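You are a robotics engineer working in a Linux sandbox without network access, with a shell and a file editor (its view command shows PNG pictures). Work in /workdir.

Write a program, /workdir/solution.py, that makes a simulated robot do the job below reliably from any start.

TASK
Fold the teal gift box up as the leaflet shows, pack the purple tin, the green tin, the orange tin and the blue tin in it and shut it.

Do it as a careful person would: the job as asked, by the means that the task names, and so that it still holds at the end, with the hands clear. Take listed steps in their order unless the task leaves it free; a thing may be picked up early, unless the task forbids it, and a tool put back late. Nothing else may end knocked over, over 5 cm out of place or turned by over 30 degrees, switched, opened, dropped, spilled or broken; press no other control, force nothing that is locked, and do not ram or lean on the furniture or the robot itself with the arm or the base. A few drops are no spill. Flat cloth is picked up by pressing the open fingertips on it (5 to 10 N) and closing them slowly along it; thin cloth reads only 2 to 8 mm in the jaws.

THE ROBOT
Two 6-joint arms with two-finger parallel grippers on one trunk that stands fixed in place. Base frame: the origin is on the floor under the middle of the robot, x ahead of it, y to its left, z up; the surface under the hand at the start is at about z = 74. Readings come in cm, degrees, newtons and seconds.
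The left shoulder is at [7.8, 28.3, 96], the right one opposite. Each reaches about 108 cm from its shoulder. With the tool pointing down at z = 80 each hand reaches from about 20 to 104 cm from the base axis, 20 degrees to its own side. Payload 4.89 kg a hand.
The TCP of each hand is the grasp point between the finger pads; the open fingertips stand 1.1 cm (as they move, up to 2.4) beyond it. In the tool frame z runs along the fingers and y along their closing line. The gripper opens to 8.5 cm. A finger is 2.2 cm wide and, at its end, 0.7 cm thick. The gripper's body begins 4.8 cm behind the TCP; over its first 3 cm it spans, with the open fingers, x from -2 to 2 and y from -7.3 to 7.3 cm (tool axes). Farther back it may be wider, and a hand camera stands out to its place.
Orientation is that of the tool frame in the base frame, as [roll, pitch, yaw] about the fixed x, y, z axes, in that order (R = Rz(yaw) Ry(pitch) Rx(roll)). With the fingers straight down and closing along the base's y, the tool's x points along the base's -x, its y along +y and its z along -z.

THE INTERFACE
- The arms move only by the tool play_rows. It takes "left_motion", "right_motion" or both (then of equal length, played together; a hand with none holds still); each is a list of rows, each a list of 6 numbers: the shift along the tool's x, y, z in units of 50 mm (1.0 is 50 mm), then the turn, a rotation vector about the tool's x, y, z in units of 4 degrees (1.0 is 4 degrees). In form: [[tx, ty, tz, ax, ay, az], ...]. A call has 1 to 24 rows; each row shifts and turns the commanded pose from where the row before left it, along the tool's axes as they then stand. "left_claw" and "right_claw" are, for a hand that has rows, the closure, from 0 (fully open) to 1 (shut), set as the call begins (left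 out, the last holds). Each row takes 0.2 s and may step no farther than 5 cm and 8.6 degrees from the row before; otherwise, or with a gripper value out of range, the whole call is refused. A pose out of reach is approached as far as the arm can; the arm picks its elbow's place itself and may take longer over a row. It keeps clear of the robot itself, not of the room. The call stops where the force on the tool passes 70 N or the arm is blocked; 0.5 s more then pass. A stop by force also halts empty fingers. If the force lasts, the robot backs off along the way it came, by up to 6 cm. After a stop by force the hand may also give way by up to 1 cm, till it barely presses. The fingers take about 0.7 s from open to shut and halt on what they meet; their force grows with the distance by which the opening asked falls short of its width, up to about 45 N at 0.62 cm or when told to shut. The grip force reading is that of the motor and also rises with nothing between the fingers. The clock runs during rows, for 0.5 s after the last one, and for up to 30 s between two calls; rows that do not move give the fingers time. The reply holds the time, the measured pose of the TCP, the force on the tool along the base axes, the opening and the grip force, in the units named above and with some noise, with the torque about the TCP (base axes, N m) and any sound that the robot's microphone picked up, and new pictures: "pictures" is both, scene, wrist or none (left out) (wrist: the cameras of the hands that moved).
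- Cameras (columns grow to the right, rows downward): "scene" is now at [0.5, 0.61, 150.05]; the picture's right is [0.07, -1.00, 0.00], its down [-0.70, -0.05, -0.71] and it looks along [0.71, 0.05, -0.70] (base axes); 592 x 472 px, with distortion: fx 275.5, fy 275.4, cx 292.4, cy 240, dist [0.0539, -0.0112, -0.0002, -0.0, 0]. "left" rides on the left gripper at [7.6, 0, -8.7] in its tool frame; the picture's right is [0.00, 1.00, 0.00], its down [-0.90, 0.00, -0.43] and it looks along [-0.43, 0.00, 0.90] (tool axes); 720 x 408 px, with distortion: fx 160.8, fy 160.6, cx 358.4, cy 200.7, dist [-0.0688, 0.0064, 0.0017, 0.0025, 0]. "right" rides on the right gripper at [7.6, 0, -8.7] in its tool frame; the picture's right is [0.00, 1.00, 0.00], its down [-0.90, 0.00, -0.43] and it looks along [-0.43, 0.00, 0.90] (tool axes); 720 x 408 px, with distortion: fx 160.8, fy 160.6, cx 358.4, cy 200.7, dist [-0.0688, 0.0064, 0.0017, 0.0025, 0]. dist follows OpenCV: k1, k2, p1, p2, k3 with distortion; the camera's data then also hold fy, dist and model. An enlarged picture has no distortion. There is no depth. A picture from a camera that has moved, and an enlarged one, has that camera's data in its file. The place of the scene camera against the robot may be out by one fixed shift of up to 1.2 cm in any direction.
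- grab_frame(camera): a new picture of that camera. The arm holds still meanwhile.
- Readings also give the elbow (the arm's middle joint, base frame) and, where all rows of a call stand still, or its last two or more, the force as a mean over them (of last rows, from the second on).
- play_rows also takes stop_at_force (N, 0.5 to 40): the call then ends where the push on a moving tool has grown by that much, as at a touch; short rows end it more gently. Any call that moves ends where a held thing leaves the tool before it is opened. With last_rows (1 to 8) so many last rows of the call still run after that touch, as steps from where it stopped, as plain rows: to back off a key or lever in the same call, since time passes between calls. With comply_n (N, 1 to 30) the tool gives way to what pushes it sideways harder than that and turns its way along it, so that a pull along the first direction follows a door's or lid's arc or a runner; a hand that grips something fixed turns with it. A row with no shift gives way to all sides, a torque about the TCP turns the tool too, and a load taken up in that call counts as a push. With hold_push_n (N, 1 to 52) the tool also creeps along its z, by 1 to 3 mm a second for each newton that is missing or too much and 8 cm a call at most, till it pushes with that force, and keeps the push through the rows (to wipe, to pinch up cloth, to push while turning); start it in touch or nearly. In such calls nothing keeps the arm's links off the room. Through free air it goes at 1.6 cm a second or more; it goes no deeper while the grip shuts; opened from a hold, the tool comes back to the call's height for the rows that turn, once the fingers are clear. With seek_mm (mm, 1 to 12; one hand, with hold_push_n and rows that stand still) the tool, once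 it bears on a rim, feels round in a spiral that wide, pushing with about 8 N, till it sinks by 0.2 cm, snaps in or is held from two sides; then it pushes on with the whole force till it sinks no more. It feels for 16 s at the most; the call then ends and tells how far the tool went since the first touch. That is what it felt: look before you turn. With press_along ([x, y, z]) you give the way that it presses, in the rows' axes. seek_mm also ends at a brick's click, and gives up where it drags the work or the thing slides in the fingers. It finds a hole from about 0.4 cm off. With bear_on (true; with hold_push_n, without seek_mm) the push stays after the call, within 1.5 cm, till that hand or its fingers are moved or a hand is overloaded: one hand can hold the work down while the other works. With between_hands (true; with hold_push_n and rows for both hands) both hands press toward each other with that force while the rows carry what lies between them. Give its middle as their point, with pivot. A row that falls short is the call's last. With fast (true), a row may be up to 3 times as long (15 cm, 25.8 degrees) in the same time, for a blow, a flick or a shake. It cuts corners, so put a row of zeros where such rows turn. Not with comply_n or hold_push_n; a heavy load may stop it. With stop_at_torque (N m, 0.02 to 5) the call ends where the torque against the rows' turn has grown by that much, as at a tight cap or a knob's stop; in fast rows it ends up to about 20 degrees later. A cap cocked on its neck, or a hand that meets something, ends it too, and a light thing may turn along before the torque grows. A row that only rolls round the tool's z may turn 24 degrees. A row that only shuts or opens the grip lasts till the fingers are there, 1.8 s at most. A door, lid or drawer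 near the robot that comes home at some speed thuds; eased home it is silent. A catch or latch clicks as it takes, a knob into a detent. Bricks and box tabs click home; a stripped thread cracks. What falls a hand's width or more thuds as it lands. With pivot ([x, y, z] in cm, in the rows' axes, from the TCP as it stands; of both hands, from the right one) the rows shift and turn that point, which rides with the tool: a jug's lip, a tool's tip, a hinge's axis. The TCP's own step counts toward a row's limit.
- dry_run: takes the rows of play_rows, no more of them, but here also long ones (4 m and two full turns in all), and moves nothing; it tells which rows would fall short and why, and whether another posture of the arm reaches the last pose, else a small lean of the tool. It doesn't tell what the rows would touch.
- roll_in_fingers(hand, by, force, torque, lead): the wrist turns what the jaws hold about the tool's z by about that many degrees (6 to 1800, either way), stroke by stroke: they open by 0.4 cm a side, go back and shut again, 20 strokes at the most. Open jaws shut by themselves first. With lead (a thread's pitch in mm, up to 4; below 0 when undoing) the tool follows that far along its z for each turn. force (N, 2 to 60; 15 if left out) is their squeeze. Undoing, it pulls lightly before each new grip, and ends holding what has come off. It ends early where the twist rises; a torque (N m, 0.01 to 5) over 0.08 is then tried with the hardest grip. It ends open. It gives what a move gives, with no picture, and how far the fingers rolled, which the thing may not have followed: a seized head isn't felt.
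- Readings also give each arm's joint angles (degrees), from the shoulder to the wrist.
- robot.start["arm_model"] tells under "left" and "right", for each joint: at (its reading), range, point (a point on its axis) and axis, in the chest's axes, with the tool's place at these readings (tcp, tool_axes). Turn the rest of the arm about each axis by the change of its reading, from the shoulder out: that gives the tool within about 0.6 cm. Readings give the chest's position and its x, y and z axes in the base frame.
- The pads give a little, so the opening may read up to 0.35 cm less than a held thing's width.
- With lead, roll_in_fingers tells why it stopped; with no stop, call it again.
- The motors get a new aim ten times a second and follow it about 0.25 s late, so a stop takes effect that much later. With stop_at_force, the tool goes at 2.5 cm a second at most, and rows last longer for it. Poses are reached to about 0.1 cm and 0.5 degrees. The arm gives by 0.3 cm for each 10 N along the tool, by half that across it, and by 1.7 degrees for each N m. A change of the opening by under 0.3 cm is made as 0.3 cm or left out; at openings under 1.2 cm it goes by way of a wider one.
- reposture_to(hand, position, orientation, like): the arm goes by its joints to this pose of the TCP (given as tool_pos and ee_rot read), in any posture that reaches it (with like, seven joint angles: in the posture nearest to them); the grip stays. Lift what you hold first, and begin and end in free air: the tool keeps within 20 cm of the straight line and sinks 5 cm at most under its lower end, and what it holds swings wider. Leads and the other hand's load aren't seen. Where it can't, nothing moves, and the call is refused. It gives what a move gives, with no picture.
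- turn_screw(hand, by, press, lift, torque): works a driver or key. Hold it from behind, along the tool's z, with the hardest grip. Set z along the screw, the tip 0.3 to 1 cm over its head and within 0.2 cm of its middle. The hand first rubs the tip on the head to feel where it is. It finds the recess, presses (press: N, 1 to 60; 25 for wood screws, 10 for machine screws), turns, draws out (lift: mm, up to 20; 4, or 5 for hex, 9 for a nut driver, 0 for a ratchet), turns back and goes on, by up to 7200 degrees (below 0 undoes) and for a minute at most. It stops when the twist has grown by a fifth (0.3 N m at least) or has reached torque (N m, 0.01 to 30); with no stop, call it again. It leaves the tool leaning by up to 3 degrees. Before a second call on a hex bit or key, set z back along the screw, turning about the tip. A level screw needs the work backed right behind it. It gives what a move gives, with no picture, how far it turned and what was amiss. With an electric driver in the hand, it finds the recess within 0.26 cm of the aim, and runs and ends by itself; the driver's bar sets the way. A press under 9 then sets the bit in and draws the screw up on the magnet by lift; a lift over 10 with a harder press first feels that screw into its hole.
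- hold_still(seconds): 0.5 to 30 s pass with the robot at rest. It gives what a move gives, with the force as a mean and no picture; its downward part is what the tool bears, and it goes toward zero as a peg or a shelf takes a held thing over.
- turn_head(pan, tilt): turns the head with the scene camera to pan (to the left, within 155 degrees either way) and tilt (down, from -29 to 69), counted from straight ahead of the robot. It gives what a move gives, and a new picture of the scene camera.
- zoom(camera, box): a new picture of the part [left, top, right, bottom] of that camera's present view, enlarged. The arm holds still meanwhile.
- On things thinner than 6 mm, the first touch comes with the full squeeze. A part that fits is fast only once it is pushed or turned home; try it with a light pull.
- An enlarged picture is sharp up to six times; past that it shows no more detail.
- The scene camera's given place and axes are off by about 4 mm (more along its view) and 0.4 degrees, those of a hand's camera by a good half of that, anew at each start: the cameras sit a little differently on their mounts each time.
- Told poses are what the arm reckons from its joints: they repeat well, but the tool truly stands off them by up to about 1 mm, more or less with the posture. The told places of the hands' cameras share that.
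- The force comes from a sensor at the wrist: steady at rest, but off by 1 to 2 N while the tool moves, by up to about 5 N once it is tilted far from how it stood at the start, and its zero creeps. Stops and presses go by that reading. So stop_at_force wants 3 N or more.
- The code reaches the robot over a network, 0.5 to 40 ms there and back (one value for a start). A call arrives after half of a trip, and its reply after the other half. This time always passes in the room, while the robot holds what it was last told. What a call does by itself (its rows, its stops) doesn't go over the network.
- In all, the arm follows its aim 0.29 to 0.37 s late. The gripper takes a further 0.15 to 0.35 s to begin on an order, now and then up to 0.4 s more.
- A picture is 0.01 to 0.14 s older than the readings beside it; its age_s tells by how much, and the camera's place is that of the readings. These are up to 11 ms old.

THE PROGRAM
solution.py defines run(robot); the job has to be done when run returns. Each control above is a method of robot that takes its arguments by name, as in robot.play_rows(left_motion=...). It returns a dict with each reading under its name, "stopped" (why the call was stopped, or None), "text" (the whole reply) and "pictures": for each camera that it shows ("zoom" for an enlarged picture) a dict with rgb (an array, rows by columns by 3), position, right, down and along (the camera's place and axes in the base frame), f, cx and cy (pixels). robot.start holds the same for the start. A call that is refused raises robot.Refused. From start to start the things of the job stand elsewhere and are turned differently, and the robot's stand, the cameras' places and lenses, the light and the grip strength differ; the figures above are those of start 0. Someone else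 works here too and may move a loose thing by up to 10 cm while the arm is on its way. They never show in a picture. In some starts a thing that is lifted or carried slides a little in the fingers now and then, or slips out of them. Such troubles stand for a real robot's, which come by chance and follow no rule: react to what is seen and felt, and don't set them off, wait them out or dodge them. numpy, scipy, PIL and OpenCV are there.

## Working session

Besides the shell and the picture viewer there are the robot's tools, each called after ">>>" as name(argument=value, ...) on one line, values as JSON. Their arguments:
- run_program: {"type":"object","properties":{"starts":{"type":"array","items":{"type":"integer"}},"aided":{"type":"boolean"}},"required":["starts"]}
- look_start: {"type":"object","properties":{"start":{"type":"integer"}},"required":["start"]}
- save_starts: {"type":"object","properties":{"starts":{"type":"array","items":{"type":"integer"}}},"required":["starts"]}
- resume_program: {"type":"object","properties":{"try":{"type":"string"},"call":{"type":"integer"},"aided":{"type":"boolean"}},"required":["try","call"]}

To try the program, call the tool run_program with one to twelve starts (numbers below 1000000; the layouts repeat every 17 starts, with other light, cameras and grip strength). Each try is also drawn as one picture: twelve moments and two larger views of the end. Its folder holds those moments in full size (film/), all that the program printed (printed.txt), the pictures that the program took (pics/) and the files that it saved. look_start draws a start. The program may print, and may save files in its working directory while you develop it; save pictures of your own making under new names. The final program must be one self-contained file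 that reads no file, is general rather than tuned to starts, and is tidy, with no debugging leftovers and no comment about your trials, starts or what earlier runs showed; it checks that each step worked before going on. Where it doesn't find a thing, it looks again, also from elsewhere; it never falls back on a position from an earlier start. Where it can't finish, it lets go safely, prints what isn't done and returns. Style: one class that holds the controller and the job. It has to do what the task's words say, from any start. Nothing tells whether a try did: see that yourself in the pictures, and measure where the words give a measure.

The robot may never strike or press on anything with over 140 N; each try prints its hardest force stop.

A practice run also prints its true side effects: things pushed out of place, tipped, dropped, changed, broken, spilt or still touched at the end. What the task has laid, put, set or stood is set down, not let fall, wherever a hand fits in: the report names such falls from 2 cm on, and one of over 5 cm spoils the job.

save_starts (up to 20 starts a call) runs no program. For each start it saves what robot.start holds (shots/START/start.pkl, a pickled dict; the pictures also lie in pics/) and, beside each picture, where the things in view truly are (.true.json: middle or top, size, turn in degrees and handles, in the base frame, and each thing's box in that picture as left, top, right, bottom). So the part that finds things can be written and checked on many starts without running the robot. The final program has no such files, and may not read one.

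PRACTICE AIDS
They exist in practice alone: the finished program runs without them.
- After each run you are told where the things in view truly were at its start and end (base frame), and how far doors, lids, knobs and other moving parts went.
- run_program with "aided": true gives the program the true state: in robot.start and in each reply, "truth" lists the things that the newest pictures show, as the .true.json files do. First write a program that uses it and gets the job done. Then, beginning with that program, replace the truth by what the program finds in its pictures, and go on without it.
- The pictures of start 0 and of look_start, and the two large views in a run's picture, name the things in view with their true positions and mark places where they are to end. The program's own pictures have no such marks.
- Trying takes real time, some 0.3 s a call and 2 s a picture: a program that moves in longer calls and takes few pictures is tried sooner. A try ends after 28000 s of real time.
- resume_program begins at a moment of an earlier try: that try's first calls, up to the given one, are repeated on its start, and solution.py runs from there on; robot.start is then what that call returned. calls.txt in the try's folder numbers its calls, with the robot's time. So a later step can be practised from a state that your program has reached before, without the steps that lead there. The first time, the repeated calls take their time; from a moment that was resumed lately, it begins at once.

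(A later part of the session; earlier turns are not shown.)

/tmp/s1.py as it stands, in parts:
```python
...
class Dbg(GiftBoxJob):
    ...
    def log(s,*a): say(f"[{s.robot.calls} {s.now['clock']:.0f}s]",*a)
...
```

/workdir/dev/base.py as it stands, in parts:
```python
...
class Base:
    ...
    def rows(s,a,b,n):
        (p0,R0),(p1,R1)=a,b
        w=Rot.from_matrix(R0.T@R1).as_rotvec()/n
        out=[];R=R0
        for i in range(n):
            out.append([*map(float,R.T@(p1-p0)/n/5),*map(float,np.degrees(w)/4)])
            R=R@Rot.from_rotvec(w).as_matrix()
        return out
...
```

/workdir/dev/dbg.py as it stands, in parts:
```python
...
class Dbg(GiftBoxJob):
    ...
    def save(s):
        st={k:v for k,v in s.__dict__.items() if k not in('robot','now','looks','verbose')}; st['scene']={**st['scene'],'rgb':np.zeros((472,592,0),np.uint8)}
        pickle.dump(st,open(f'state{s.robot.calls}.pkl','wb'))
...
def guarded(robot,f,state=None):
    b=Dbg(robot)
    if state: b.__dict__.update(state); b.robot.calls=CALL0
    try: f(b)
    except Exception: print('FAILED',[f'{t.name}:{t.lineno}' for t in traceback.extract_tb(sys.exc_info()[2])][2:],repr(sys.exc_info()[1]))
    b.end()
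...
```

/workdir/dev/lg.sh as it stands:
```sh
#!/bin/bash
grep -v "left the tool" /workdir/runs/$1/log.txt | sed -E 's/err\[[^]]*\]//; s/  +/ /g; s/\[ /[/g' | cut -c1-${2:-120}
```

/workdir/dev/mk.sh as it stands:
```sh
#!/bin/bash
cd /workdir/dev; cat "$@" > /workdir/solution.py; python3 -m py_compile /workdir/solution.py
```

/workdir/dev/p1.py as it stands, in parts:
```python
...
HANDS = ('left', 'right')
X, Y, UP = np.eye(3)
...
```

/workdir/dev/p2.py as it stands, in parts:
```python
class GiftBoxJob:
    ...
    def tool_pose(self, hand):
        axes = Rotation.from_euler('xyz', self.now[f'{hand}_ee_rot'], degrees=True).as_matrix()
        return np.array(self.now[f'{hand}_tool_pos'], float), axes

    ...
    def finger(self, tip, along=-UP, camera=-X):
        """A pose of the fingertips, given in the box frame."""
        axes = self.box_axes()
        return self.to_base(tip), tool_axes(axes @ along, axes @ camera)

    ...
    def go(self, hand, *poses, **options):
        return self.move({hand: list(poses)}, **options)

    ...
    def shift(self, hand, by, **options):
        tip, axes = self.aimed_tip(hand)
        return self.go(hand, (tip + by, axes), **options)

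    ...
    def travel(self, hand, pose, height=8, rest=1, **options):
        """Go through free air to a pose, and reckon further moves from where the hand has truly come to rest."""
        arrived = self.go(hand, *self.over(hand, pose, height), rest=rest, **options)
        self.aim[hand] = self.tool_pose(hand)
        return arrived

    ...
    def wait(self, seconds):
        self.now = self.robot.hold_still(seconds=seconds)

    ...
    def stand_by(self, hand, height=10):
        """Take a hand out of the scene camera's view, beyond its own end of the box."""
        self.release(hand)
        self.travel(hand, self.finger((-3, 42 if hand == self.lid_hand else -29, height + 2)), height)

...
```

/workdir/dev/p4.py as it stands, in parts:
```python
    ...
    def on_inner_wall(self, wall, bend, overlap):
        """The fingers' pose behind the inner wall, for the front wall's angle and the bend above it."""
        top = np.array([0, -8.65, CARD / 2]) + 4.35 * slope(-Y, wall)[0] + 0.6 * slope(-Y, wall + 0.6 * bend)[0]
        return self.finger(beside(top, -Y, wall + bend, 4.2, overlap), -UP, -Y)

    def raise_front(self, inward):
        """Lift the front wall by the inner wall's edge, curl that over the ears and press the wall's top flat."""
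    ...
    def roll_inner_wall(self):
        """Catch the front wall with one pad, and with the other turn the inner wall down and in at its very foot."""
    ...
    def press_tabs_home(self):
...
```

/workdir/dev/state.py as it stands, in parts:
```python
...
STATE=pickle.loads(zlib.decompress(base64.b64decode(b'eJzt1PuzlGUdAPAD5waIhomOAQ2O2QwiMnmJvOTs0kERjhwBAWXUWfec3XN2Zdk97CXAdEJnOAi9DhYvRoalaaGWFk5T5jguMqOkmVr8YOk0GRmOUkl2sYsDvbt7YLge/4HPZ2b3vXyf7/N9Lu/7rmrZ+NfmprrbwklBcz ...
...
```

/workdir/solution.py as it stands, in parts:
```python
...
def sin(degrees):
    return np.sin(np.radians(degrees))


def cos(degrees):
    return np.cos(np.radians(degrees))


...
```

View /workdir/pics/a.png

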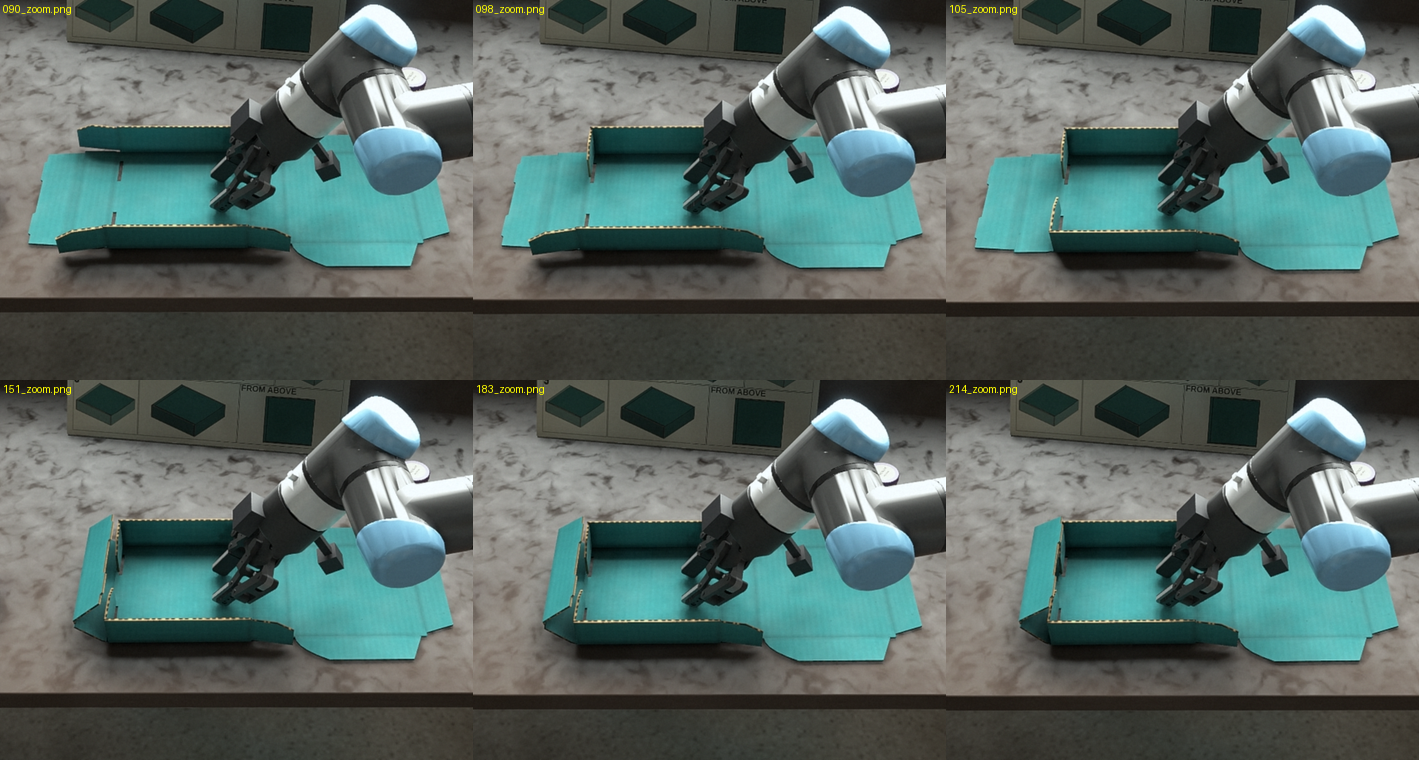

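```bash
cd /workdir/dev; cat > probe.py <<'EOF'
import numpy as np
from scipy.spatial.transform import Rotation as R
np.set_printoptions(precision=2, suppress=True)
def run(robot):
    s=robot.start
    r=robot.grab_frame(camera='scene')
    T={t['name'].replace('teal gift box ',''):t for t in r['truth']}
    b=T['teal gift box']; yaw=np.radians(b['yaw']); c=np.array([*b['centre'][:2],74.0])
    A=np.array([[np.cos(yaw),-np.sin(yaw),0],[np.sin(yaw),np.cos(yaw),0],[0,0,1]])
    print('box',b['centre'],b['yaw'],{k:round(t['now']) for k,t in T.items() if 'now' in t and abs(t['now'])>1})
    for h in('left','right'):
        ax=R.from_euler('xyz',s[h+'_ee_rot'],degrees=True).as_matrix(); w=s[h+'_width']
        tip=np.array(s[h+'_tool_pos'])+ax[:,2]*np.interp(w,[0,2.1,4.2,6.4,8.5],[2.36,2.38,2.19,1.77,1.1])
        print(h,(tip-c)@A,'along',ax[:,2]@A,'F',np.array(s[h+'_ft_force'])@A,'w',w)
EOF
cp probe.py ../solution.py
```

```text
(no output)
```

>>> resume_program(try="105_start337", call=94, aided=true)

```text
start 337: the program ran to its end; ended at 211 s after 1 calls; force stops 0; side effects: wj box is still touched; wj box inner is still touched; picture: runs/106_start337/film.png
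truly, at the start (base frame, cm): teal gift box middle [75.7, 4.3, 74.1], turned 177.0 degrees; purple tin middle [92.6, -24.8, 75.1], turned -34.0 degrees; teal gift box inside top [75.7, 4.1, 74.3], turned 177.0 degrees; green tin middle [82.5, 43.5, 75.1], turned -1.0 degrees; orange tin middle [67.3, -34.9, 75.1], turned 80.0 degrees; blue tin middle [69.4, 31.8, 75.1], turned -151.0 degrees; teal gift box right front ear middle [66.0, 15.8, 74.1], turned to -0.0 degrees (shut 90.0, open 0.0); teal gift box inner wall middle [76.5, 20.1, 74.1], turned to 0.0 degrees (shut 90.0, open 0.0); teal gift box wall top middle [76.4, 17.6, 74.1], turned to -0.0 degrees (shut 90.0, open 0.0); teal gift box right lid wing middle [65.4, -16.6, 74.1], turned to 0.0 degrees (shut 90.0, open 0.0); teal gift box front wall middle [76.2, 15.1, 74.1], turned to -0.0 degrees (shut 90.0, open 0.0); teal gift box right back ear middle [64.9, -6.0, 74.1], turned to 0.0 degrees (shut 90.0, open 0.0); teal gift box right side middle [65.4, 4.8, 74.1], turned to 0.0 degrees (shut 90.0, open 0.0); teal gift box lid middle [74.7, -16.8, 74.1], turned to 0.0 degrees (shut 90.0, open 0.0); teal gift box back wall middle [75.2, -6.5, 74.1], turned to -0.0 degrees (shut 90.0, open 0.0); teal gift box lid flap middle [74.3, -26.6, 74.1], turned to 0.0 degrees (shut 90.0, open 0.0)
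truly, at the end (base frame, cm): teal gift box middle [71.1, 7.0, 74.1], turned -179.0 degrees; purple tin middle [92.6, -24.8, 75.1], turned -34.0 degrees; teal gift box inside top [71.1, 6.8, 74.3], turned -179.0 degrees; green tin middle [82.5, 43.5, 75.1], turned -1.0 degrees; orange tin middle [67.3, -34.9, 75.1], turned 80.0 degrees; blue tin middle [69.4, 31.8, 75.1], turned -151.0 degrees; teal gift box inner wall middle [71.0, 13.3, 79.8], turned to 51.4 degrees (shut 90.0, open 0.0); teal gift box wall top middle [71.0, 15.4, 78.8], turned to 17.6 degrees (shut 90.0, open 0.0); teal gift box back wall middle [71.2, -3.8, 74.1], turned to 0.5 degrees (shut 90.0, open 0.0); teal gift box front wall middle [71.0, 15.6, 76.3], turned to 92.0 degrees (shut 90.0, open 0.0); teal gift box right front ear middle [65.2, 14.6, 76.6], turned to 103.6 degrees (shut 90.0, open 0.0); teal gift box left front ear middle [76.9, 14.8, 76.7], turned to 102.3 degrees (shut 90.0, open 0.0); teal gift box right back ear middle [62.3, -3.8, 76.2], turned to -9.6 degrees (shut 90.0, open 0.0); teal gift box right side middle [62.6, 6.9, 76.3], turned to 81.9 degrees (shut 90.0, open 0.0); teal gift box left back ear middle [80.1, -3.6, 76.2], turned to -9.1 degrees (shut 90.0, open 0.0); teal gift box left side middle [79.6, 7.1, 76.3], turned to 81.2 degrees (shut 90.0, open 0.0)
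truly, parts that move: teal gift box right front ear turns from 90 (shut) to 0 (open) degrees: -0 at the start, -23.2 to 160.4 on the way, 103.6 at the end; teal gift box inner wall turns from 90 (shut) to 0 (open) degrees: 0 at the start, 0 to 51.4 on the way, 51.4 at the end; teal gift box wall top turns from 90 (shut) to 0 (open) degrees: -0 at the start, -0 to 17.6 on the way, 17.6 at the end; teal gift box right lid wing turns from 90 (shut) to 0 (open) degrees: 0 at the start, 0 to 0.1 on the way, 0.1 at the end; teal gift box front wall turns from 90 (shut) to 0 (open) degrees: -0 at the start, -0.2 to 92 on the way, 92 at the end; teal gift box right back ear turns from 90 (shut) to 0 (open) degrees: 0 at the start, -23.2 to 0.5 on the way, -9.6 at the end; teal gift box right side turns from 90 (shut) to 0 (open) degrees: 0 at the start, 0 to 144.3 on the way, 81.9 at the end; teal gift box lid turns from 90 (shut) to 0 (open) degrees: 0 at the start, -0.5 to 0.1 on the way, -0.5 at the end
box [71.1, 7.0, 74.1] -179.0 {'inner wall': 51, 'wall top': 18, 'front wall': 92, 'right front ear': 104, 'left front ear': 102, 'right back ear': -10, 'right side': 82, 'left back ear': -9, 'left side': 81}
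left [ 0.03 -6.74  6.14] along [-0.  0. -1.] F [-2.02 -1.06  3.7 ] w 0.0
right [0.13 4.44 0.87] along [-0.02 -0.59 -0.81] F [ 2.64  2.45 47.4 ] w 4.71
```

>>> resume_program(try="105_start337", call=96, aided=true)

```text
start 337: the program ran to its end; ended at 219 s after 1 calls; force stops 0; side effects: wj box is still touched; wj box inner is still touched; picture: runs/107_start337/film.png
truly, at the start (base frame, cm): teal gift box middle [75.7, 4.3, 74.1], turned 177.0 degrees; purple tin middle [92.6, -24.8, 75.1], turned -34.0 degrees; teal gift box inside top [75.7, 4.1, 74.3], turned 177.0 degrees; green tin middle [82.5, 43.5, 75.1], turned -1.0 degrees; orange tin middle [67.3, -34.9, 75.1], turned 80.0 degrees; blue tin middle [69.4, 31.8, 75.1], turned -151.0 degrees; teal gift box right front ear middle [66.0, 15.8, 74.1], turned to -0.0 degrees (shut 90.0, open 0.0); teal gift box inner wall middle [76.5, 20.1, 74.1], turned to 0.0 degrees (shut 90.0, open 0.0); teal gift box wall top middle [76.4, 17.6, 74.1], turned to -0.0 degrees (shut 90.0, open 0.0); teal gift box right lid wing middle [65.4, -16.6, 74.1], turned to 0.0 degrees (shut 90.0, open 0.0); teal gift box front wall middle [76.2, 15.1, 74.1], turned to -0.0 degrees (shut 90.0, open 0.0); teal gift box right back ear middle [64.9, -6.0, 74.1], turned to 0.0 degrees (shut 90.0, open 0.0); teal gift box right side middle [65.4, 4.8, 74.1], turned to 0.0 degrees (shut 90.0, open 0.0); teal gift box lid middle [74.7, -16.8, 74.1], turned to 0.0 degrees (shut 90.0, open 0.0); teal gift box back wall middle [75.2, -6.5, 74.1], turned to -0.0 degrees (shut 90.0, open 0.0); teal gift box lid flap middle [74.3, -26.6, 74.1], turned to 0.0 degrees (shut 90.0, open 0.0)
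truly, at the end (base frame, cm): teal gift box middle [71.1, 7.0, 74.1], turned -180.0 degrees; purple tin middle [92.6, -24.8, 75.1], turned -34.0 degrees; teal gift box inside top [71.1, 6.8, 74.3], turned -180.0 degrees; green tin middle [82.5, 43.5, 75.1], turned -1.0 degrees; orange tin middle [67.3, -34.9, 75.1], turned 80.0 degrees; blue tin middle [69.4, 31.8, 75.1], turned -151.0 degrees; teal gift box inner wall middle [71.1, 15.0, 78.4], turned to 43.0 degrees (shut 90.0, open 0.0); teal gift box wall top middle [71.0, 17.4, 78.2], turned to 75.3 degrees (shut 90.0, open 0.0); teal gift box front wall middle [71.0, 16.7, 76.1], turned to 62.3 degrees (shut 90.0, open 0.0); teal gift box back wall middle [71.2, -3.8, 74.1], turned to 0.5 degrees (shut 90.0, open 0.0); teal gift box right front ear middle [65.6, 15.2, 76.3], turned to 90.7 degrees (shut 90.0, open 0.0); teal gift box left front ear middle [76.5, 15.4, 76.3], turned to 89.4 degrees (shut 90.0, open 0.0); teal gift box right back ear middle [62.7, -3.8, 76.3], turned to -9.6 degrees (shut 90.0, open 0.0); teal gift box right side middle [63.0, 6.9, 76.3], turned to 90.1 degrees (shut 90.0, open 0.0); teal gift box left back ear middle [79.7, -3.7, 76.3], turned to -9.1 degrees (shut 90.0, open 0.0); teal gift box left side middle [79.3, 7.1, 76.3], turned to 90.1 degrees (shut 90.0, open 0.0)
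truly, parts that move: teal gift box right front ear turns from 90 (shut) to 0 (open) degrees: -0 at the start, -0 to 103.6 on the way, 90.7 at the end; teal gift box inner wall turns from 90 (shut) to 0 (open) degrees: 0 at the start, 0 to 51.4 on the way, 43 at the end; teal gift box wall top turns from 90 (shut) to 0 (open) degrees: -0 at the start, -0 to 75.3 on the way, 75.3 at the end; teal gift box right lid wing turns from 90 (shut) to 0 (open) degrees: 0 at the start, 0 to 0 on the way, 0 at the end; teal gift box front wall turns from 90 (shut) to 0 (open) degrees: -0 at the start, -0 to 92 on the way, 62.3 at the end; teal gift box right back ear turns from 90 (shut) to 0 (open) degrees: 0 at the start, -9.6 to 0 on the way, -9.6 at the end; teal gift box right side turns from 90 (shut) to 0 (open) degrees: 0 at the start, 0 to 90.1 on the way, 90.1 at the end; teal gift box lid turns from 90 (shut) to 0 (open) degrees: 0 at the start, 0 to 0 on the way, 0 at the end
box [71.1, 7.0, 74.1] -180.0 {'inner wall': 43, 'wall top': 75, 'front wall': 62, 'right front ear': 91, 'left front ear': 89, 'right back ear': -10, 'right side': 90, 'left back ear': -9, 'left side': 90}
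left [ 0.14 -9.    4.5 ] along [-0.01 -0.01 -1.  ] F [10.3 -8.6 35.3] w 0.0
right [0.05 4.45 0.86] along [-0.01 -0.59 -0.81] F [ 1.5  4.3 47.8] w 4.75
```

```bash
cd /workdir; for r in runs/091_* runs/092_* runs/096_*; do echo "== $(basename $r) $(grep -E 'raise_front|crack|held' $r/log.txt | awk '/nFe|fFe/ {f=1} {print}' | grep -B1 -A3 -m1 'raise_front' | sed -E 's/\[[0-9]+ [0-9]+s\] //; s/  +/ /g' | head -0)"; done | head -0; grep -n "" runs/092_start45/log.txt | sed -n '/look.*nFe/,/fold_tray/p' | cut -c1-170 | head -50
```

```text
23:[117 232s] look [75.77 -6.96 91.42] err[-0.03  0.14  0.42] s0.79 nFe96/93
24:[118 235s] r tip [ -0.05 -19.12   0.63] F [0.90 0.47 0.54] w0.00 nFe93
25:[119 237s] r tip [  0.00 -19.22  -0.02] F [0.24 0.38 3.81] w0.00 
26:[120 240s] r tip [  0.08 -18.43  -0.01] F [ 0.63 -5.56  7.37] w0.00 
27:[121 242s] r tip [  0.11 -18.28  -0.02] F [ -0.76 -16.81   8.06] w0.00 
28:[122 244s] r tip [  0.08 -16.62   3.44] F [ 0.01 -8.89  5.82] w0.00 WT19 IW34
29:[122 244s] crack felt -0.07 F [ 0.01 -8.89  5.82]
30:[126 256s] r tip [ 0.03 -6.72  6.22] F [ 1.38 -0.93  5.38] w0.00 nFe101 fFe100 FW92 WT29 IW36
31:[127 260s] r tip [ 0.17 -8.67  4.52] F [-5.78 -0.41 32.20] w0.00 nS90 fS90 nFe91 fFe90 FW84 WT94 IW15
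32:[128 264s] held 3 F [-3.84 -0.30 32.44] 
33:[130 270s] r tip [ -0.00 -14.31   8.48] F [ 0.89 -0.42  1.10] w7.52 nS85 fS86 nFe89 FW50 WT53
34:[131 274s] r tip [ 0.03 -6.69  6.15] F [ 1.03 -2.83  0.10] w7.56 FW79
35:[132 275s] r tip [ 0.04 -7.18  5.60] F [ 0.77 -1.83  1.50] w5.88 nFe92 FW81
36:[133 277s] r tip [ 0.07 -7.92  4.91] F [ 0.48 -6.20  0.78] w5.20 FW70 IW24
37:[134 279s] r tip [ 0.04 -7.34  4.01] F [ 2.36 -4.77  0.60] w4.88 FW74 WT66 IW33
38:[135 281s] r tip [ 0.06 -6.87  3.34] F [-0.56  0.07  2.31] w4.76 nS88 fS88 nFe97 fFe96 FW84 WT71 IW40
39:[136 284s] r tip [ 0.07 -7.23  2.90] F [-1.36 -2.89 10.48] w4.24 nS86 fS86 nFe90 fFe90 WT38 IW86
40:   STOP 137 row 5 (right hand): the held thing left the tool; t
41:[139 288s] r tip [ 0.01 -7.23  2.06] F [-0.11 -0.30  1.10] w3.52 FW87 WT64 IW74
42:[140 289s] r tip [-0.01 -7.45  1.55] F [1.30 0.10 2.80] w2.92 WT70 IW78
43:[141 291s] r tip [ 0.05 -7.46  0.50] F [ 0.55 -0.10  2.36] w2.96 fS88 WT74
44:[142 293s] r tip [ 0.03 -7.78  0.42] F [-0.23 -1.57  1.29] w2.04 nS88 FW89 IW90
45:   STOP 143 row 4 (right hand): the held thing left the tool; t
46:[145 297s] r tip [-0.01 -8.08  0.46] F [0.56 2.59 0.00] w1.56 WT71 IW101
47:[146 299s] r tip [-0.00 -8.34  0.52] F [-0.13  1.76  0.68] w0.92 IW110
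48:[147 300s] r tip [ 0.02 -8.36  0.61] F [0.37 0.69 0.85] w4.52 WT72 IW106
49:    ['heard: click, click']
50:[153 311s] look [75.73 -6.95 91.17] err[-0.17  0.05  0.17] s0.76 
51:[153 311s] << fold_tray True
```

```bash
cd /workdir; cat > dev/fstat.py <<'EOF'
import glob,re,sys
for r in sorted(sum([glob.glob(f'/workdir/runs/{p}_*') for p in sys.argv[1:]],[])):
    try: L=open(r+'/log.txt').read().split('\n')
    except: continue
    st={'FW':0,'WT':0,'IW':0}; rows=[]
    for l in L:
        if ' tip ' in l and re.search(r'\] r tip',l):
            for k,v in re.findall(r'(FW|WT|IW)(-?\d+)',l): st[k]=int(v)
            m=re.search(r'tip \[([^\]]*)\] F \[([^\]]*)\]',l); t=[float(x) for x in m[1].split()]; F=[float(x) for x in m[2].split()]
            rows.append((t,F,dict(st)))
    out=[]
    for i,(t,F,s) in enumerate(rows):
        if 3<t[2]<4 and t[1]<-15 : out.append(f"crack WT{s['WT']} IW{s['IW']} Fy{F[1]:.0f}")
        if t[2]>6 and -7.5<t[1]<-6 and i+1<len(rows) and rows[i+1][1][2]>15:
            out.append(f"curl WT{s['WT']} IW{s['IW']} F{F[1]:.0f},{F[2]:.0f}")
            t,F,s=rows[i+1]; out.append(f"press y{t[1]:.2f} z{t[2]:.2f} F{F[0]:.0f},{F[1]:.0f},{F[2]:.0f} FW{s['FW']} WT{s['WT']} IW{s['IW']}")
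    print(r.split('/')[-1],' | '.join(out))
EOF
python3 dev/fstat.py 091 092 096
```

```text
091_start34 crack WT18 IW34 Fy-10 | curl WT21 IW45 F-1,5 | press y-8.55 z4.53 F-7,0,34 FW83 WT92 IW18
091_start35 crack WT17 IW37 Fy-11 | curl WT22 IW43 F-2,5 | press y-8.60 z4.55 F-5,-1,33 FW83 WT92 IW17
091_start36 crack WT18 IW34 Fy-10 | curl WT27 IW37 F-2,5 | press y-8.58 z4.50 F-7,-1,34 FW85 WT94 IW15
091_start37 crack WT24 IW28 Fy-10 | curl WT37 IW25 F-2,4 | press y-8.49 z4.52 F-6,-1,33 FW87 WT92 IW11
091_start39 crack WT20 IW33 Fy-9 | curl WT28 IW36 F-1,5 | press y-8.54 z4.52 F-7,-1,33 FW85 WT94 IW15
091_start41 crack WT18 IW35 Fy-10 | curl WT22 IW44 F-3,5 | press y-8.62 z4.58 F-7,-2,35 FW82 WT93 IW14
091_start42 crack WT17 IW35 Fy-9 | curl WT23 IW42 F-1,5 | press y-8.57 z4.53 F-6,0,35 FW82 WT93 IW15
091_start44 crack WT16 IW36 Fy-11 | curl WT19 IW50 F-2,4 | press y-8.69 z4.53 F-8,-5,35 FW73 WT93 IW16
092_start38 crack WT16 IW36 Fy-10 | curl WT18 IW48 F-2,5 | press y-8.83 z4.48 F-6,-6,35 FW71 WT92 IW18
092_start40 crack WT21 IW31 Fy-10 | curl WT32 IW31 F-1,5 | press y-8.60 z4.53 F-6,0,32 FW87 WT91 IW12
092_start43 
092_start45 crack WT19 IW34 Fy-9 | curl WT29 IW36 F-1,5 | press y-8.67 z4.52 F-6,-0,32 FW84 WT94 IW15
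092_start46 crack WT18 IW34 Fy-11 | curl WT27 IW38 F-2,4 | press y-8.57 z4.54 F-5,-3,34 FW83 WT93 IW15
092_start47 crack WT17 IW37 Fy-10 | curl WT23 IW41 F-3,5 | press y-8.53 z4.58 F-8,-1,37 FW84 WT93 IW17
092_start48 
092_start49 crack WT19 IW33 Fy-10 | curl WT28 IW38 F-2,5 | press y-8.58 z4.53 F-6,-1,36 FW84 WT94 IW15
092_start50 
096_start224 crack WT20 IW33 Fy-9 | curl WT29 IW33 F-3,4 | press y-8.48 z4.55 F-4,1,34 FW88 WT90 IW11
096_start225 crack WT17 IW35 Fy-11 | curl WT19 IW46 F-2,4 | press y-8.55 z4.54 F-7,-1,35 FW81 WT93 IW14
096_start227 crack WT20 IW32 Fy-9 | curl WT32 IW32 F-2,4 | press y-8.62 z4.53 F-7,-1,33 FW85 WT94 IW14
096_start233 crack WT17 IW36 Fy-10 | curl WT24 IW42 F-2,5 | press y-8.53 z4.52 F-6,-1,33 FW83 WT93 IW17
096_start247 
096_start248 crack WT20 IW32 Fy-10 | curl WT30 IW34 F-2,3 | press y-8.54 z4.51 F-7,-2,34 FW84 WT94 IW14
096_start257 crack WT16 IW36 Fy-12 | curl WT19 IW47 F-4,4 | press y-8.59 z4.54 F-7,-2,36 FW81 WT93 IW14
096_start258 crack WT19 IW33 Fy-10 | curl WT30 IW35 F-2,4 | press y-8.59 z4.51 F-6,-1,36 FW85 WT94 IW15
```

```bash
cd /workdir/dev
cat > r.py <<'EOF'
def _ff(s):
    s.save(); s.log('before front')
    s.raise_front(0)
    s.save(); s.log('raised')
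    raise SystemError
Dbg.fold_front=_ff
def run(robot):
    def f(b):
        b.verbose=('raise_front','roll_inner_wall')
        b.run()
    guarded(robot,f)
EOF
./mk.sh p1.py p2.py p3.py p4.py dbg.py r.py
```

```text
(no output)
```

>>> run_program(starts=[337,38], aided=true)

```text
start 337: the program ran to its end; ended at 220 s after 96 calls; force stops 0; side effects: wj box is still touched; picture: runs/108_start337/film.png
truly, at the start (base frame, cm): teal gift box middle [75.7, 4.3, 74.1], turned 177.0 degrees; purple tin middle [92.6, -24.8, 75.1], turned -34.0 degrees; teal gift box inside top [75.7, 4.1, 74.3], turned 177.0 degrees; green tin middle [82.5, 43.5, 75.1], turned -1.0 degrees; orange tin middle [67.3, -34.9, 75.1], turned 80.0 degrees; blue tin middle [69.4, 31.8, 75.1], turned -151.0 degrees; teal gift box right front ear middle [66.0, 15.8, 74.1], turned to -0.0 degrees (shut 90.0, open 0.0); teal gift box inner wall middle [76.5, 20.1, 74.1], turned to 0.0 degrees (shut 90.0, open 0.0); teal gift box wall top middle [76.4, 17.6, 74.1], turned to -0.0 degrees (shut 90.0, open 0.0); teal gift box right lid wing middle [65.4, -16.6, 74.1], turned to 0.0 degrees (shut 90.0, open 0.0); teal gift box front wall middle [76.2, 15.1, 74.1], turned to -0.0 degrees (shut 90.0, open 0.0); teal gift box right back ear middle [64.9, -6.0, 74.1], turned to 0.0 degrees (shut 90.0, open 0.0); teal gift box right side middle [65.4, 4.8, 74.1], turned to 0.0 degrees (shut 90.0, open 0.0); teal gift box lid middle [74.7, -16.8, 74.1], turned to 0.0 degrees (shut 90.0, open 0.0); teal gift box back wall middle [75.2, -6.5, 74.1], turned to -0.0 degrees (shut 90.0, open 0.0); teal gift box lid flap middle [74.3, -26.6, 74.1], turned to 0.0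 degrees (shut 90.0, open 0.0)
truly, at the end (base frame, cm): teal gift box middle [70.7, 7.1, 74.1], turned -180.0 degrees; purple tin middle [92.6, -24.8, 75.1], turned -34.0 degrees; teal gift box inside top [70.7, 7.0, 74.3], turned -180.0 degrees; green tin middle [82.5, 43.5, 75.1], turned -1.0 degrees; orange tin middle [67.3, -34.9, 75.1], turned 80.0 degrees; blue tin middle [69.4, 31.8, 75.1], turned -151.0 degrees; teal gift box back wall middle [70.8, -3.7, 74.1], turned to 0.5 degrees (shut 90.0, open 0.0); teal gift box inner wall middle [70.7, 17.2, 79.9], turned to 21.8 degrees (shut 90.0, open 0.0); teal gift box right back ear middle [62.4, -3.7, 76.3], turned to -0.5 degrees (shut 90.0, open 0.0); teal gift box left back ear middle [79.2, -3.6, 76.3], turned to -0.4 degrees (shut 90.0, open 0.0); teal gift box right side middle [62.3, 7.1, 76.3], turned to 83.5 degrees (shut 90.0, open 0.0); teal gift box left side middle [79.1, 7.2, 76.3], turned to 83.8 degrees (shut 90.0, open 0.0); teal gift box wall top middle [70.7, 18.5, 77.8], turned to 52.6 degrees (shut 90.0, open 0.0); teal gift box front wall middle [70.7, 17.2, 75.8], turned to 49.9 degrees (shut 90.0, open 0.0); teal gift box right front ear middle [65.0, 15.5, 76.6], turned to 89.0 degrees (shut 90.0, open 0.0); teal gift box left front ear middle [76.4, 15.5, 76.6], turned to 89.0 degrees (shut 90.0, open 0.0)
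truly, parts that move: teal gift box right front ear turns from 90 (shut) to 0 (open) degrees: -0 at the start, -12.4 to 161 on the way, 89 at the end; teal gift box inner wall turns from 90 (shut) to 0 (open) degrees: 0 at the start, 0 to 44.7 on the way, 21.8 at the end; teal gift box wall top turns from 90 (shut) to 0 (open) degrees: -0 at the start, -0 to 93.1 on the way, 52.6 at the end; teal gift box right lid wing turns from 90 (shut) to 0 (open) degrees: 0 at the start, 0 to 0.1 on the way, 0.1 at the end; teal gift box front wall turns from 90 (shut) to 0 (open) degrees: -0 at the start, -0.2 to 92.4 on the way, 49.9 at the end; teal gift box right back ear turns from 90 (shut) to 0 (open) degrees: 0 at the start, -12.4 to 0.6 on the way, -0.5 at the end; teal gift box right side turns from 90 (shut) to 0 (open) degrees: 0 at the start, 0 to 140.3 on the way, 83.5 at the end; teal gift box lid turns from 90 (shut) to 0 (open) degrees: 0 at the start, -0.5 to 0.1 on the way, -0.5 at the end
FAILED ['run:1508', 'attempt:1572', 'attempt:1490', 'fold_tray:1316', '_ff:1627'] SystemError()
nS84 fS84 nFe89 fFe89 FW50 WT53 IW22

start 38: the program ran to its end; ended at 240 s after 116 calls; force stops 0; side effects: wj box is still touched; picture: runs/108_start38/film.png
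truly, at the start (base frame, cm): teal gift box middle [77.3, -8.7, 74.1], turned -1.0 degrees; purple tin middle [77.5, -34.3, 75.1], turned -49.0 degrees; teal gift box inside top [77.3, -8.5, 74.3], turned -1.0 degrees; green tin middle [66.2, 30.1, 75.1], turned 141.0 degrees; orange tin middle [91.8, -32.4, 75.1], turned -51.0 degrees; blue tin middle [75.7, 42.9, 75.1], turned -109.0 degrees; teal gift box lid flap middle [78.0, 22.3, 74.1], turned to 0.0 degrees (shut 90.0, open 0.0); teal gift box left front ear middle [66.8, -19.5, 74.1], turned to -0.0 degrees (shut 90.0, open 0.0); teal gift box left lid wing middle [68.4, 12.9, 74.1], turned to 0.0 degrees (shut 90.0, open 0.0); teal gift box lid middle [77.8, 12.4, 74.1], turned to 0.0 degrees (shut 90.0, open 0.0); teal gift box inner wall middle [77.0, -24.5, 74.1], turned to 0.0 degrees (shut 90.0, open 0.0); teal gift box wall top middle [77.0, -22.0, 74.1], turned to 0.0 degrees (shut 90.0, open 0.0); teal gift box front wall middle [77.1, -19.5, 74.1], turned to -0.0 degrees (shut 90.0, open 0.0); teal gift box right lid wing middle [87.1, 12.5, 74.1], turned to 0.0 degrees (shut 90.0, open 0.0); teal gift box left back ear middle [67.2, 2.3, 74.1], turned to 0.0 degrees (shut 90.0, open 0.0); teal gift box left side middle [67.0, -8.5, 74.1], turned to 0.0 degrees (shut 90.0, open 0.0)
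truly, at the end (base frame, cm): teal gift box middle [71.2, -6.8, 74.1], turned -1.0 degrees; purple tin middle [77.5, -34.3, 75.1], turned -49.0 degrees; teal gift box inside top [71.2, -6.6, 74.3], turned -1.0 degrees; green tin middle [66.8, 34.9, 75.1], turned 145.0 degrees; orange tin middle [91.8, -32.4, 75.1], turned -51.0 degrees; blue tin middle [75.7, 42.9, 75.1], turned -109.0 degrees; teal gift box back wall middle [71.4, 4.0, 74.2], turned to 0.6 degrees (shut 90.0, open 0.0); teal gift box inner wall middle [70.9, -17.0, 80.0], turned to 16.0 degrees (shut 90.0, open 0.0); teal gift box left back ear middle [63.0, 4.2, 76.3], turned to -0.5 degrees (shut 90.0, open 0.0); teal gift box right back ear middle [80.1, 3.7, 76.2], turned to -9.1 degrees (shut 90.0, open 0.0); teal gift box right side middle [79.5, -7.0, 76.3], turned to 85.8 degrees (shut 90.0, open 0.0); teal gift box left side middle [62.8, -6.6, 76.3], turned to 83.9 degrees (shut 90.0, open 0.0); teal gift box wall top middle [70.9, -18.1, 77.8], turned to 53.0 degrees (shut 90.0, open 0.0); teal gift box front wall middle [70.9, -16.8, 75.8], turned to 50.0 degrees (shut 90.0, open 0.0); teal gift box right front ear middle [76.6, -15.3, 76.5], turned to 89.3 degrees (shut 90.0, open 0.0); teal gift box left front ear middle [65.3, -15.0, 76.6], turned to 89.1 degrees (shut 90.0, open 0.0)
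truly, parts that move: teal gift box lid flap turns from 90 (shut) to 0 (open) degrees: 0 at the start, 0 to 0.1 on the way, 0.1 at the end; teal gift box left front ear turns from 90 (shut) to 0 (open) degrees: -0 at the start, -14 to 159.2 on the way, 89.1 at the end; teal gift box left lid wing turns from 90 (shut) to 0 (open) degrees: 0 at the start, 0 to 0.1 on the way, 0.1 at the end; teal gift box lid turns from 90 (shut) to 0 (open) degrees: 0 at the start, -0.6 to 0.1 on the way, -0.6 at the end; teal gift box inner wall turns from 90 (shut) to 0 (open) degrees: 0 at the start, 0 to 36.6 on the way, 16 at the end; teal gift box wall top turns from 90 (shut) to 0 (open) degrees: 0 at the start, 0 to 93.8 on the way, 53 at the end; teal gift box front wall turns from 90 (shut) to 0 (open) degrees: -0 at the start, -0.2 to 92.8 on the way, 50 at the end; teal gift box right lid wing turns from 90 (shut) to 0 (open) degrees: 0 at the start, 0 to 0.1 on the way, 0.1 at the end
FAILED ['run:1508', 'attempt:1572', 'attempt:1490', 'fold_tray:1316', '_ff:1627'] SystemError()
nS84 fS86 nFe89 fFe89 FW50 WT53 IW16 fBe-9
```

```bash
cd /workdir; python3 dev/fstat.py 108; dev/lg.sh 108_start337 150 | tail -16;  dev/lg.sh 108_start38 150 | tail -16; ls runs/108_start337/*.pkl
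```

```text
108_start337 
108_start38 crack WT18 IW34 Fy-10 | curl WT27 IW37 F-2,4 | press y-8.64 z4.55 F-6,-2,35 FW84 WT94 IW15
[80 179s] held 3 F [1.53 -0.82 -0.24] nS80 nFe161 fFe92
[83 184s] look [70.68 7.25 270.44] s0.82 nFe96/93
[83 184s] before front
[84 188s] l tip [-0.03 -19.22 0.68] F [0.55 0.41 -0.22] w0.00 nFe93
[85 190s] l tip [0.05 -19.18 -0.03] F [-1.10 0.98 3.33] w0.00 
[86 193s] l tip [0.13 -18.32 -0.02] F [-1.46 -6.74 6.25] w0.00 
[87 195s] l tip [0.16 -18.25 0.00] F [-3.23 -15.97 9.18] w0.00 
[88 196s] l tip [0.17 -18.21 0.00] F [-2.43 -17.13 7.11] w0.00 
[89 198s] l tip [0.17 -16.55 3.42] F [-1.09 -9.67 5.60] w0.00 WT17 IW36
[89 198s] crack felt -0.14 F [-1.09 -9.67 5.60]
[93 210s] l tip [0.06 -6.74 6.27] F [1.07 -0.95 4.06] w0.00 nFe102 fFe102 FW92 WT20 IW45
[94 214s] l tip [0.15 -8.61 4.54] F [-7.37 -1.62 34.96] w0.00 nS90 fS90 nFe90 fFe89 FW82 WT93 IW15
[95 218s] held 3 F [-7.06 -1.38 35.04] 
[96 220s] raised
[96 220s] scores ps0.66 gs0.71 os0.74 bs0.65 ps0.69 gs0.73 os0.77 bs0.69
[96 220s] end nS84 fS84 nFe89 fFe89 FW50 WT53 IW22
[100 201s] held 3 F [0.59 -0.57 0.66] nS79 nFe158 fFe93
[103 206s] look [71.25 -6.93 88.65] s0.83 nFe90/91 fBe0/-9
[103 206s] before front
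[104 210s] r tip [-0.15 -19.17 0.67] F [0.51 -0.17 -0.10] w0.00 nFe91
[105 211s] r tip [0.03 -19.27 -0.01] F [-1.22 -0.94 4.16] w0.00 
[106 214s] r tip [0.14 -18.36 -0.02] F [0.03 -4.89 7.23] w0.00 
[107 216s] r tip [0.16 -18.19 -0.02] F [-0.99 -16.30 8.18] w0.00 
[108 218s] r tip [0.16 -18.13 -0.01] F [-0.35 -18.58 6.14] w0.00 
[109 220s] r tip [0.13 -16.52 3.42] F [-0.13 -9.93 5.75] w0.00 WT18 IW34
[109 220s] crack felt -0.22 F [-0.13 -9.93 5.75]
[113 231s] r tip [0.08 -6.71 6.22] F [-0.83 -2.16 4.47] w0.00 nFe104 fFe107 FW93 WT27 IW37
[114 235s] r tip [0.19 -8.64 4.55] F [-5.86 -2.03 35.24] w0.00 nS90 fS90 nFe90 fFe90 FW84 WT94 IW15
[115 238s] held 3 F [-5.64 -1.82 35.35] 
[116 240s] raised
[116 240s] scores ps0.72 gs0.71 os0.6 bs0.69 ps0.73 gs0.82 os0.69 bs0.72 ps0.73 gs0.82 os0.61 bs0.72
[116 240s] end nS84 fS86 nFe89 fFe89 FW50 WT53 IW16 fBe-9
runs/108_start337/looks.pkl
runs/108_start337/state17.pkl
runs/108_start337/state30.pkl
runs/108_start337/state39.pkl
runs/108_start337/state55.pkl
runs/108_start337/state71.pkl
runs/108_start337/state77.pkl
runs/108_start337/state83.pkl
runs/108_start337/state96.pkl
```

```bash
cd /workdir/dev; python3 st.py 108_start337 83; cat > r.py <<'EOF'
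def again(s):
    hand=s.front_hand
    s.travel(hand, s.on_inner_wall(35,60,2.2), 9)
    steps=((50,60,2.2),(65,60,2.1),(80,60,1.8),(90,62,1.5),(90,70,1.3))
    s.go(hand,*[s.on_inner_wall(*st) for st in steps],step=0.8,rest=2)
    pressing = [s.finger((0, y, z), -UP, -Y) for y, z in ((-8.1, 5.7), (-8.62, 5.1), (-8.68, 2.9))]
    for p in pressing: s.go(hand,p,step=0.3,rest=2)
    s.wait(3)
    s.shift(hand, 9 * UP, step=1.5,rest=1)
def run(robot):
    def f(b):
        b.now=robot.start
        b.aim={h:b.tool_pose(h) for h in HANDS}
        b.pose=np.array([71.1,7.05,270.2])
        b.verbose=('again','roll_inner_wall','press_tabs_home')
        again(b)
        b.log(b.roll_inner_wall())
        b.press_tabs_home()
        b.stand_by(b.front_hand)
    guarded(robot,f,STATE)
EOF
./mk.sh p1.py p2.py p3.py p4.py dbg.py state.py r.py
```

```text
(no output)
```

>>> resume_program(try="105_start337", call=97, aided=true)

```text
start 337: the program ran to its end; ended at 296 s after 34 calls; force stops 0; side effects: wj box is still touched; picture: runs/109_start337/film.png
truly, at the start (base frame, cm): teal gift box middle [75.7, 4.3, 74.1], turned 177.0 degrees; purple tin middle [92.6, -24.8, 75.1], turned -34.0 degrees; teal gift box inside top [75.7, 4.1, 74.3], turned 177.0 degrees; green tin middle [82.5, 43.5, 75.1], turned -1.0 degrees; orange tin middle [67.3, -34.9, 75.1], turned 80.0 degrees; blue tin middle [69.4, 31.8, 75.1], turned -151.0 degrees; teal gift box right front ear middle [66.0, 15.8, 74.1], turned to -0.0 degrees (shut 90.0, open 0.0); teal gift box inner wall middle [76.5, 20.1, 74.1], turned to 0.0 degrees (shut 90.0, open 0.0); teal gift box wall top middle [76.4, 17.6, 74.1], turned to -0.0 degrees (shut 90.0, open 0.0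); teal gift box right lid wing middle [65.4, -16.6, 74.1], turned to 0.0 degrees (shut 90.0, open 0.0); teal gift box front wall middle [76.2, 15.1, 74.1], turned to -0.0 degrees (shut 90.0, open 0.0); teal gift box right back ear middle [64.9, -6.0, 74.1], turned to 0.0 degrees (shut 90.0, open 0.0); teal gift box right side middle [65.4, 4.8, 74.1], turned to 0.0 degrees (shut 90.0, open 0.0); teal gift box lid middle [74.7, -16.8, 74.1], turned to 0.0 degrees (shut 90.0, open 0.0); teal gift box back wall middle [75.2, -6.5, 74.1], turned to -0.0 degrees (shut 90.0, open 0.0); teal gift box lid flap middle [74.3, -26.6, 74.1], turned to 0.0 degrees (shut 90.0, open 0.0)
truly, at the end (base frame, cm): teal gift box middle [71.2, 7.1, 74.1], turned -179.0 degrees; purple tin middle [92.6, -24.8, 75.1], turned -34.0 degrees; teal gift box inside top [71.2, 6.9, 74.3], turned -179.0 degrees; orange tin middle [67.3, -34.9, 75.1], turned 80.0 degrees; blue tin middle [69.4, 31.8, 75.1], turned -151.0 degrees; teal gift box back wall middle [71.3, -3.7, 74.2], turned to 0.9 degrees (shut 90.0, open 0.0); teal gift box right back ear middle [62.6, -3.7, 76.2], turned to -9.6 degrees (shut 90.0, open 0.0); teal gift box right side middle [62.9, 7.0, 76.3], turned to 86.0 degrees (shut 90.0, open 0.0); teal gift box left back ear middle [80.0, -3.5, 76.2], turned to -9.0 degrees (shut 90.0, open 0.0); teal gift box left side middle [79.5, 7.2, 76.3], turned to 85.8 degrees (shut 90.0, open 0.0); teal gift box right front ear middle [65.5, 15.3, 76.5], turned to 92.3 degrees (shut 90.0, open 0.0); teal gift box left front ear middle [76.7, 15.4, 76.5], turned to 91.6 degrees (shut 90.0, open 0.0); teal gift box lid middle [71.4, -14.0, 74.2], turned to -1.0 degrees (shut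 90.0, open 0.0); teal gift box front wall middle [71.1, 17.4, 75.6], turned to 41.1 degrees (shut 90.0, open 0.0); teal gift box inner wall middle [71.1, 17.4, 78.9], turned to 60.8 degrees (shut 90.0, open 0.0); teal gift box wall top middle [71.0, 19.1, 77.3], turned to 41.0 degrees (shut 90.0, open 0.0)
truly, parts that move: teal gift box right front ear turns from 90 (shut) to 0 (open) degrees: -0 at the start, -0 to 103.6 on the way, 92.3 at the end; teal gift box inner wall turns from 90 (shut) to 0 (open) degrees: 0 at the start, 0 to 112.2 on the way, 60.8 at the end; teal gift box wall top turns from 90 (shut) to 0 (open) degrees: -0 at the start, -0 to 75.3 on the way, 41 at the end; teal gift box right lid wing turns from 90 (shut) to 0 (open) degrees: 0 at the start, 0 to 0 on the way, 0 at the end; teal gift box front wall turns from 90 (shut) to 0 (open) degrees: -0 at the start, -0 to 92 on the way, 41.1 at the end; teal gift box right back ear turns from 90 (shut) to 0 (open) degrees: 0 at the start, -9.6 to 0 on the way, -9.6 at the end; teal gift box right side turns from 90 (shut) to 0 (open) degrees: 0 at the start, 0 to 90.3 on the way, 86 at the end; teal gift box lid turns from 90 (shut) to 0 (open) degrees: 0 at the start, -1 to 0 on the way, -1 at the end
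nS86 fS86 nFe92 fFe92 FW41 WT44 IW61 nBe-10 fBe-9
```

```bash
cd /workdir; dev/lg.sh $(ls runs | tail -1) 150
```

```text
[84 223s] l tip [0.01 -13.52 5.14] F [-0.00 0.50 0.20] w0.00 nS86 fS86 nFe91 fFe90 FW48 WT41 IW46 nBe-10 fBe-9
[85 226s] l tip [0.03 -6.72 6.10] F [-0.20 -0.01 0.74] w0.00 FW58 WT47 IW53
[86 228s] l tip [0.01 -8.13 5.81] F [-0.24 0.99 0.59] w0.00 FW41 WT50 IW59
[87 230s] l tip [0.01 -8.65 5.20] F [-0.63 1.23 1.92] w0.00 FW31 WT53 IW66
[88 233s] l tip [0.03 -8.75 3.01] F [-0.27 1.92 2.87] w0.00 FW18 WT66 IW86
[89 236s] held 3 F [-0.35 1.67 2.83] 
[90 238s] l tip [-0.01 -8.74 11.95] F [-0.20 0.30 -0.80] w0.00 FW36 WT41 IW48
[91 242s] l tip [-0.05 -14.29 8.60] F [-0.50 0.50 -0.20] w7.52 
[92 246s] l tip [0.07 -6.69 6.12] F [-0.09 -2.70 -1.70] w7.56 FW79
[93 248s] l tip [0.09 -7.19 5.60] F [-0.30 -2.07 0.63] w5.81 FW82
[94 250s] l tip [0.04 -7.67 5.02] F [1.28 -1.25 -0.45] w4.22 
[95 252s] l tip [0.05 -7.18 4.22] F [-0.66 -1.40 -0.69] w4.22 FW83 WT46 IW52
[96 254s] l tip [0.05 -6.93 3.31] F [0.46 -1.31 1.42] w4.22 FW87 WT55 IW63
[97 256s] l tip [0.07 -7.07 2.61] F [-0.62 0.19 1.89] w3.88 WT60 IW69
[98 259s] l tip [0.06 -7.27 2.11] F [-0.34 -0.78 2.63] w3.23 FW89 IW78
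[101 263s] l tip [0.12 -7.40 1.66] F [0.00 0.00 3.80] w2.93 WT64 IW82
[102 265s] l tip [-0.03 -7.38 0.53] F [0.75 0.15 2.47] w2.96 WT68
[103 267s] l tip [-0.02 -7.81 0.42] F [-1.03 -1.64 0.12] w2.13 fS87 IW97
[104 268s] l tip [-0.03 -8.09 0.42] F [-1.29 0.78 -1.23] w1.48 nS88 nFe90 IW105
[105 270s] l tip [-0.03 -8.38 0.49] F [-0.82 0.58 -0.51] w0.91 IW112
[106 271s] l tip [0.03 -8.31 0.62] F [0.23 2.14 0.30] w4.48 FW87 WT61 IW91
[107 272s] True
[108 275s] l tip [-0.07 -8.39 5.42] F [0.15 0.20 0.49] w0.00 nS86 fS86 nFe88 fFe88 FW50 WT44 IW68
[109 278s] l tip [0.00 -8.32 4.50] F [-12.84 -0.02 32.12] w0.00 nS90 fS90 nFe91 fFe91 WT48 IW77
[111 282s] l tip [-4.44 -8.37 5.42] F [-0.18 0.26 0.81] w0.00 nS86 fS86 FW48 WT44 IW68
[112 285s] l tip [-4.48 -8.27 4.50] F [-7.13 -2.02 34.37] w0.00 nS90 fS90 nFe97 fFe97 WT48 IW77
[114 289s] l tip [4.48 -8.38 5.39] F [0.55 0.72 1.39] w0.00 nS86 fS86 nFe92 fFe92 FW38 WT45 IW72
[115 292s] l tip [4.49 -8.33 4.52] F [-8.92 0.19 30.79] w0.00 nS89 fS89 nFe94 fFe94 FW33 WT49 IW81
[117 296s] scores 
[117 296s] end nS86 fS86 nFe92 fFe92 FW41 WT44 IW61 nBe-10 fBe-9
```

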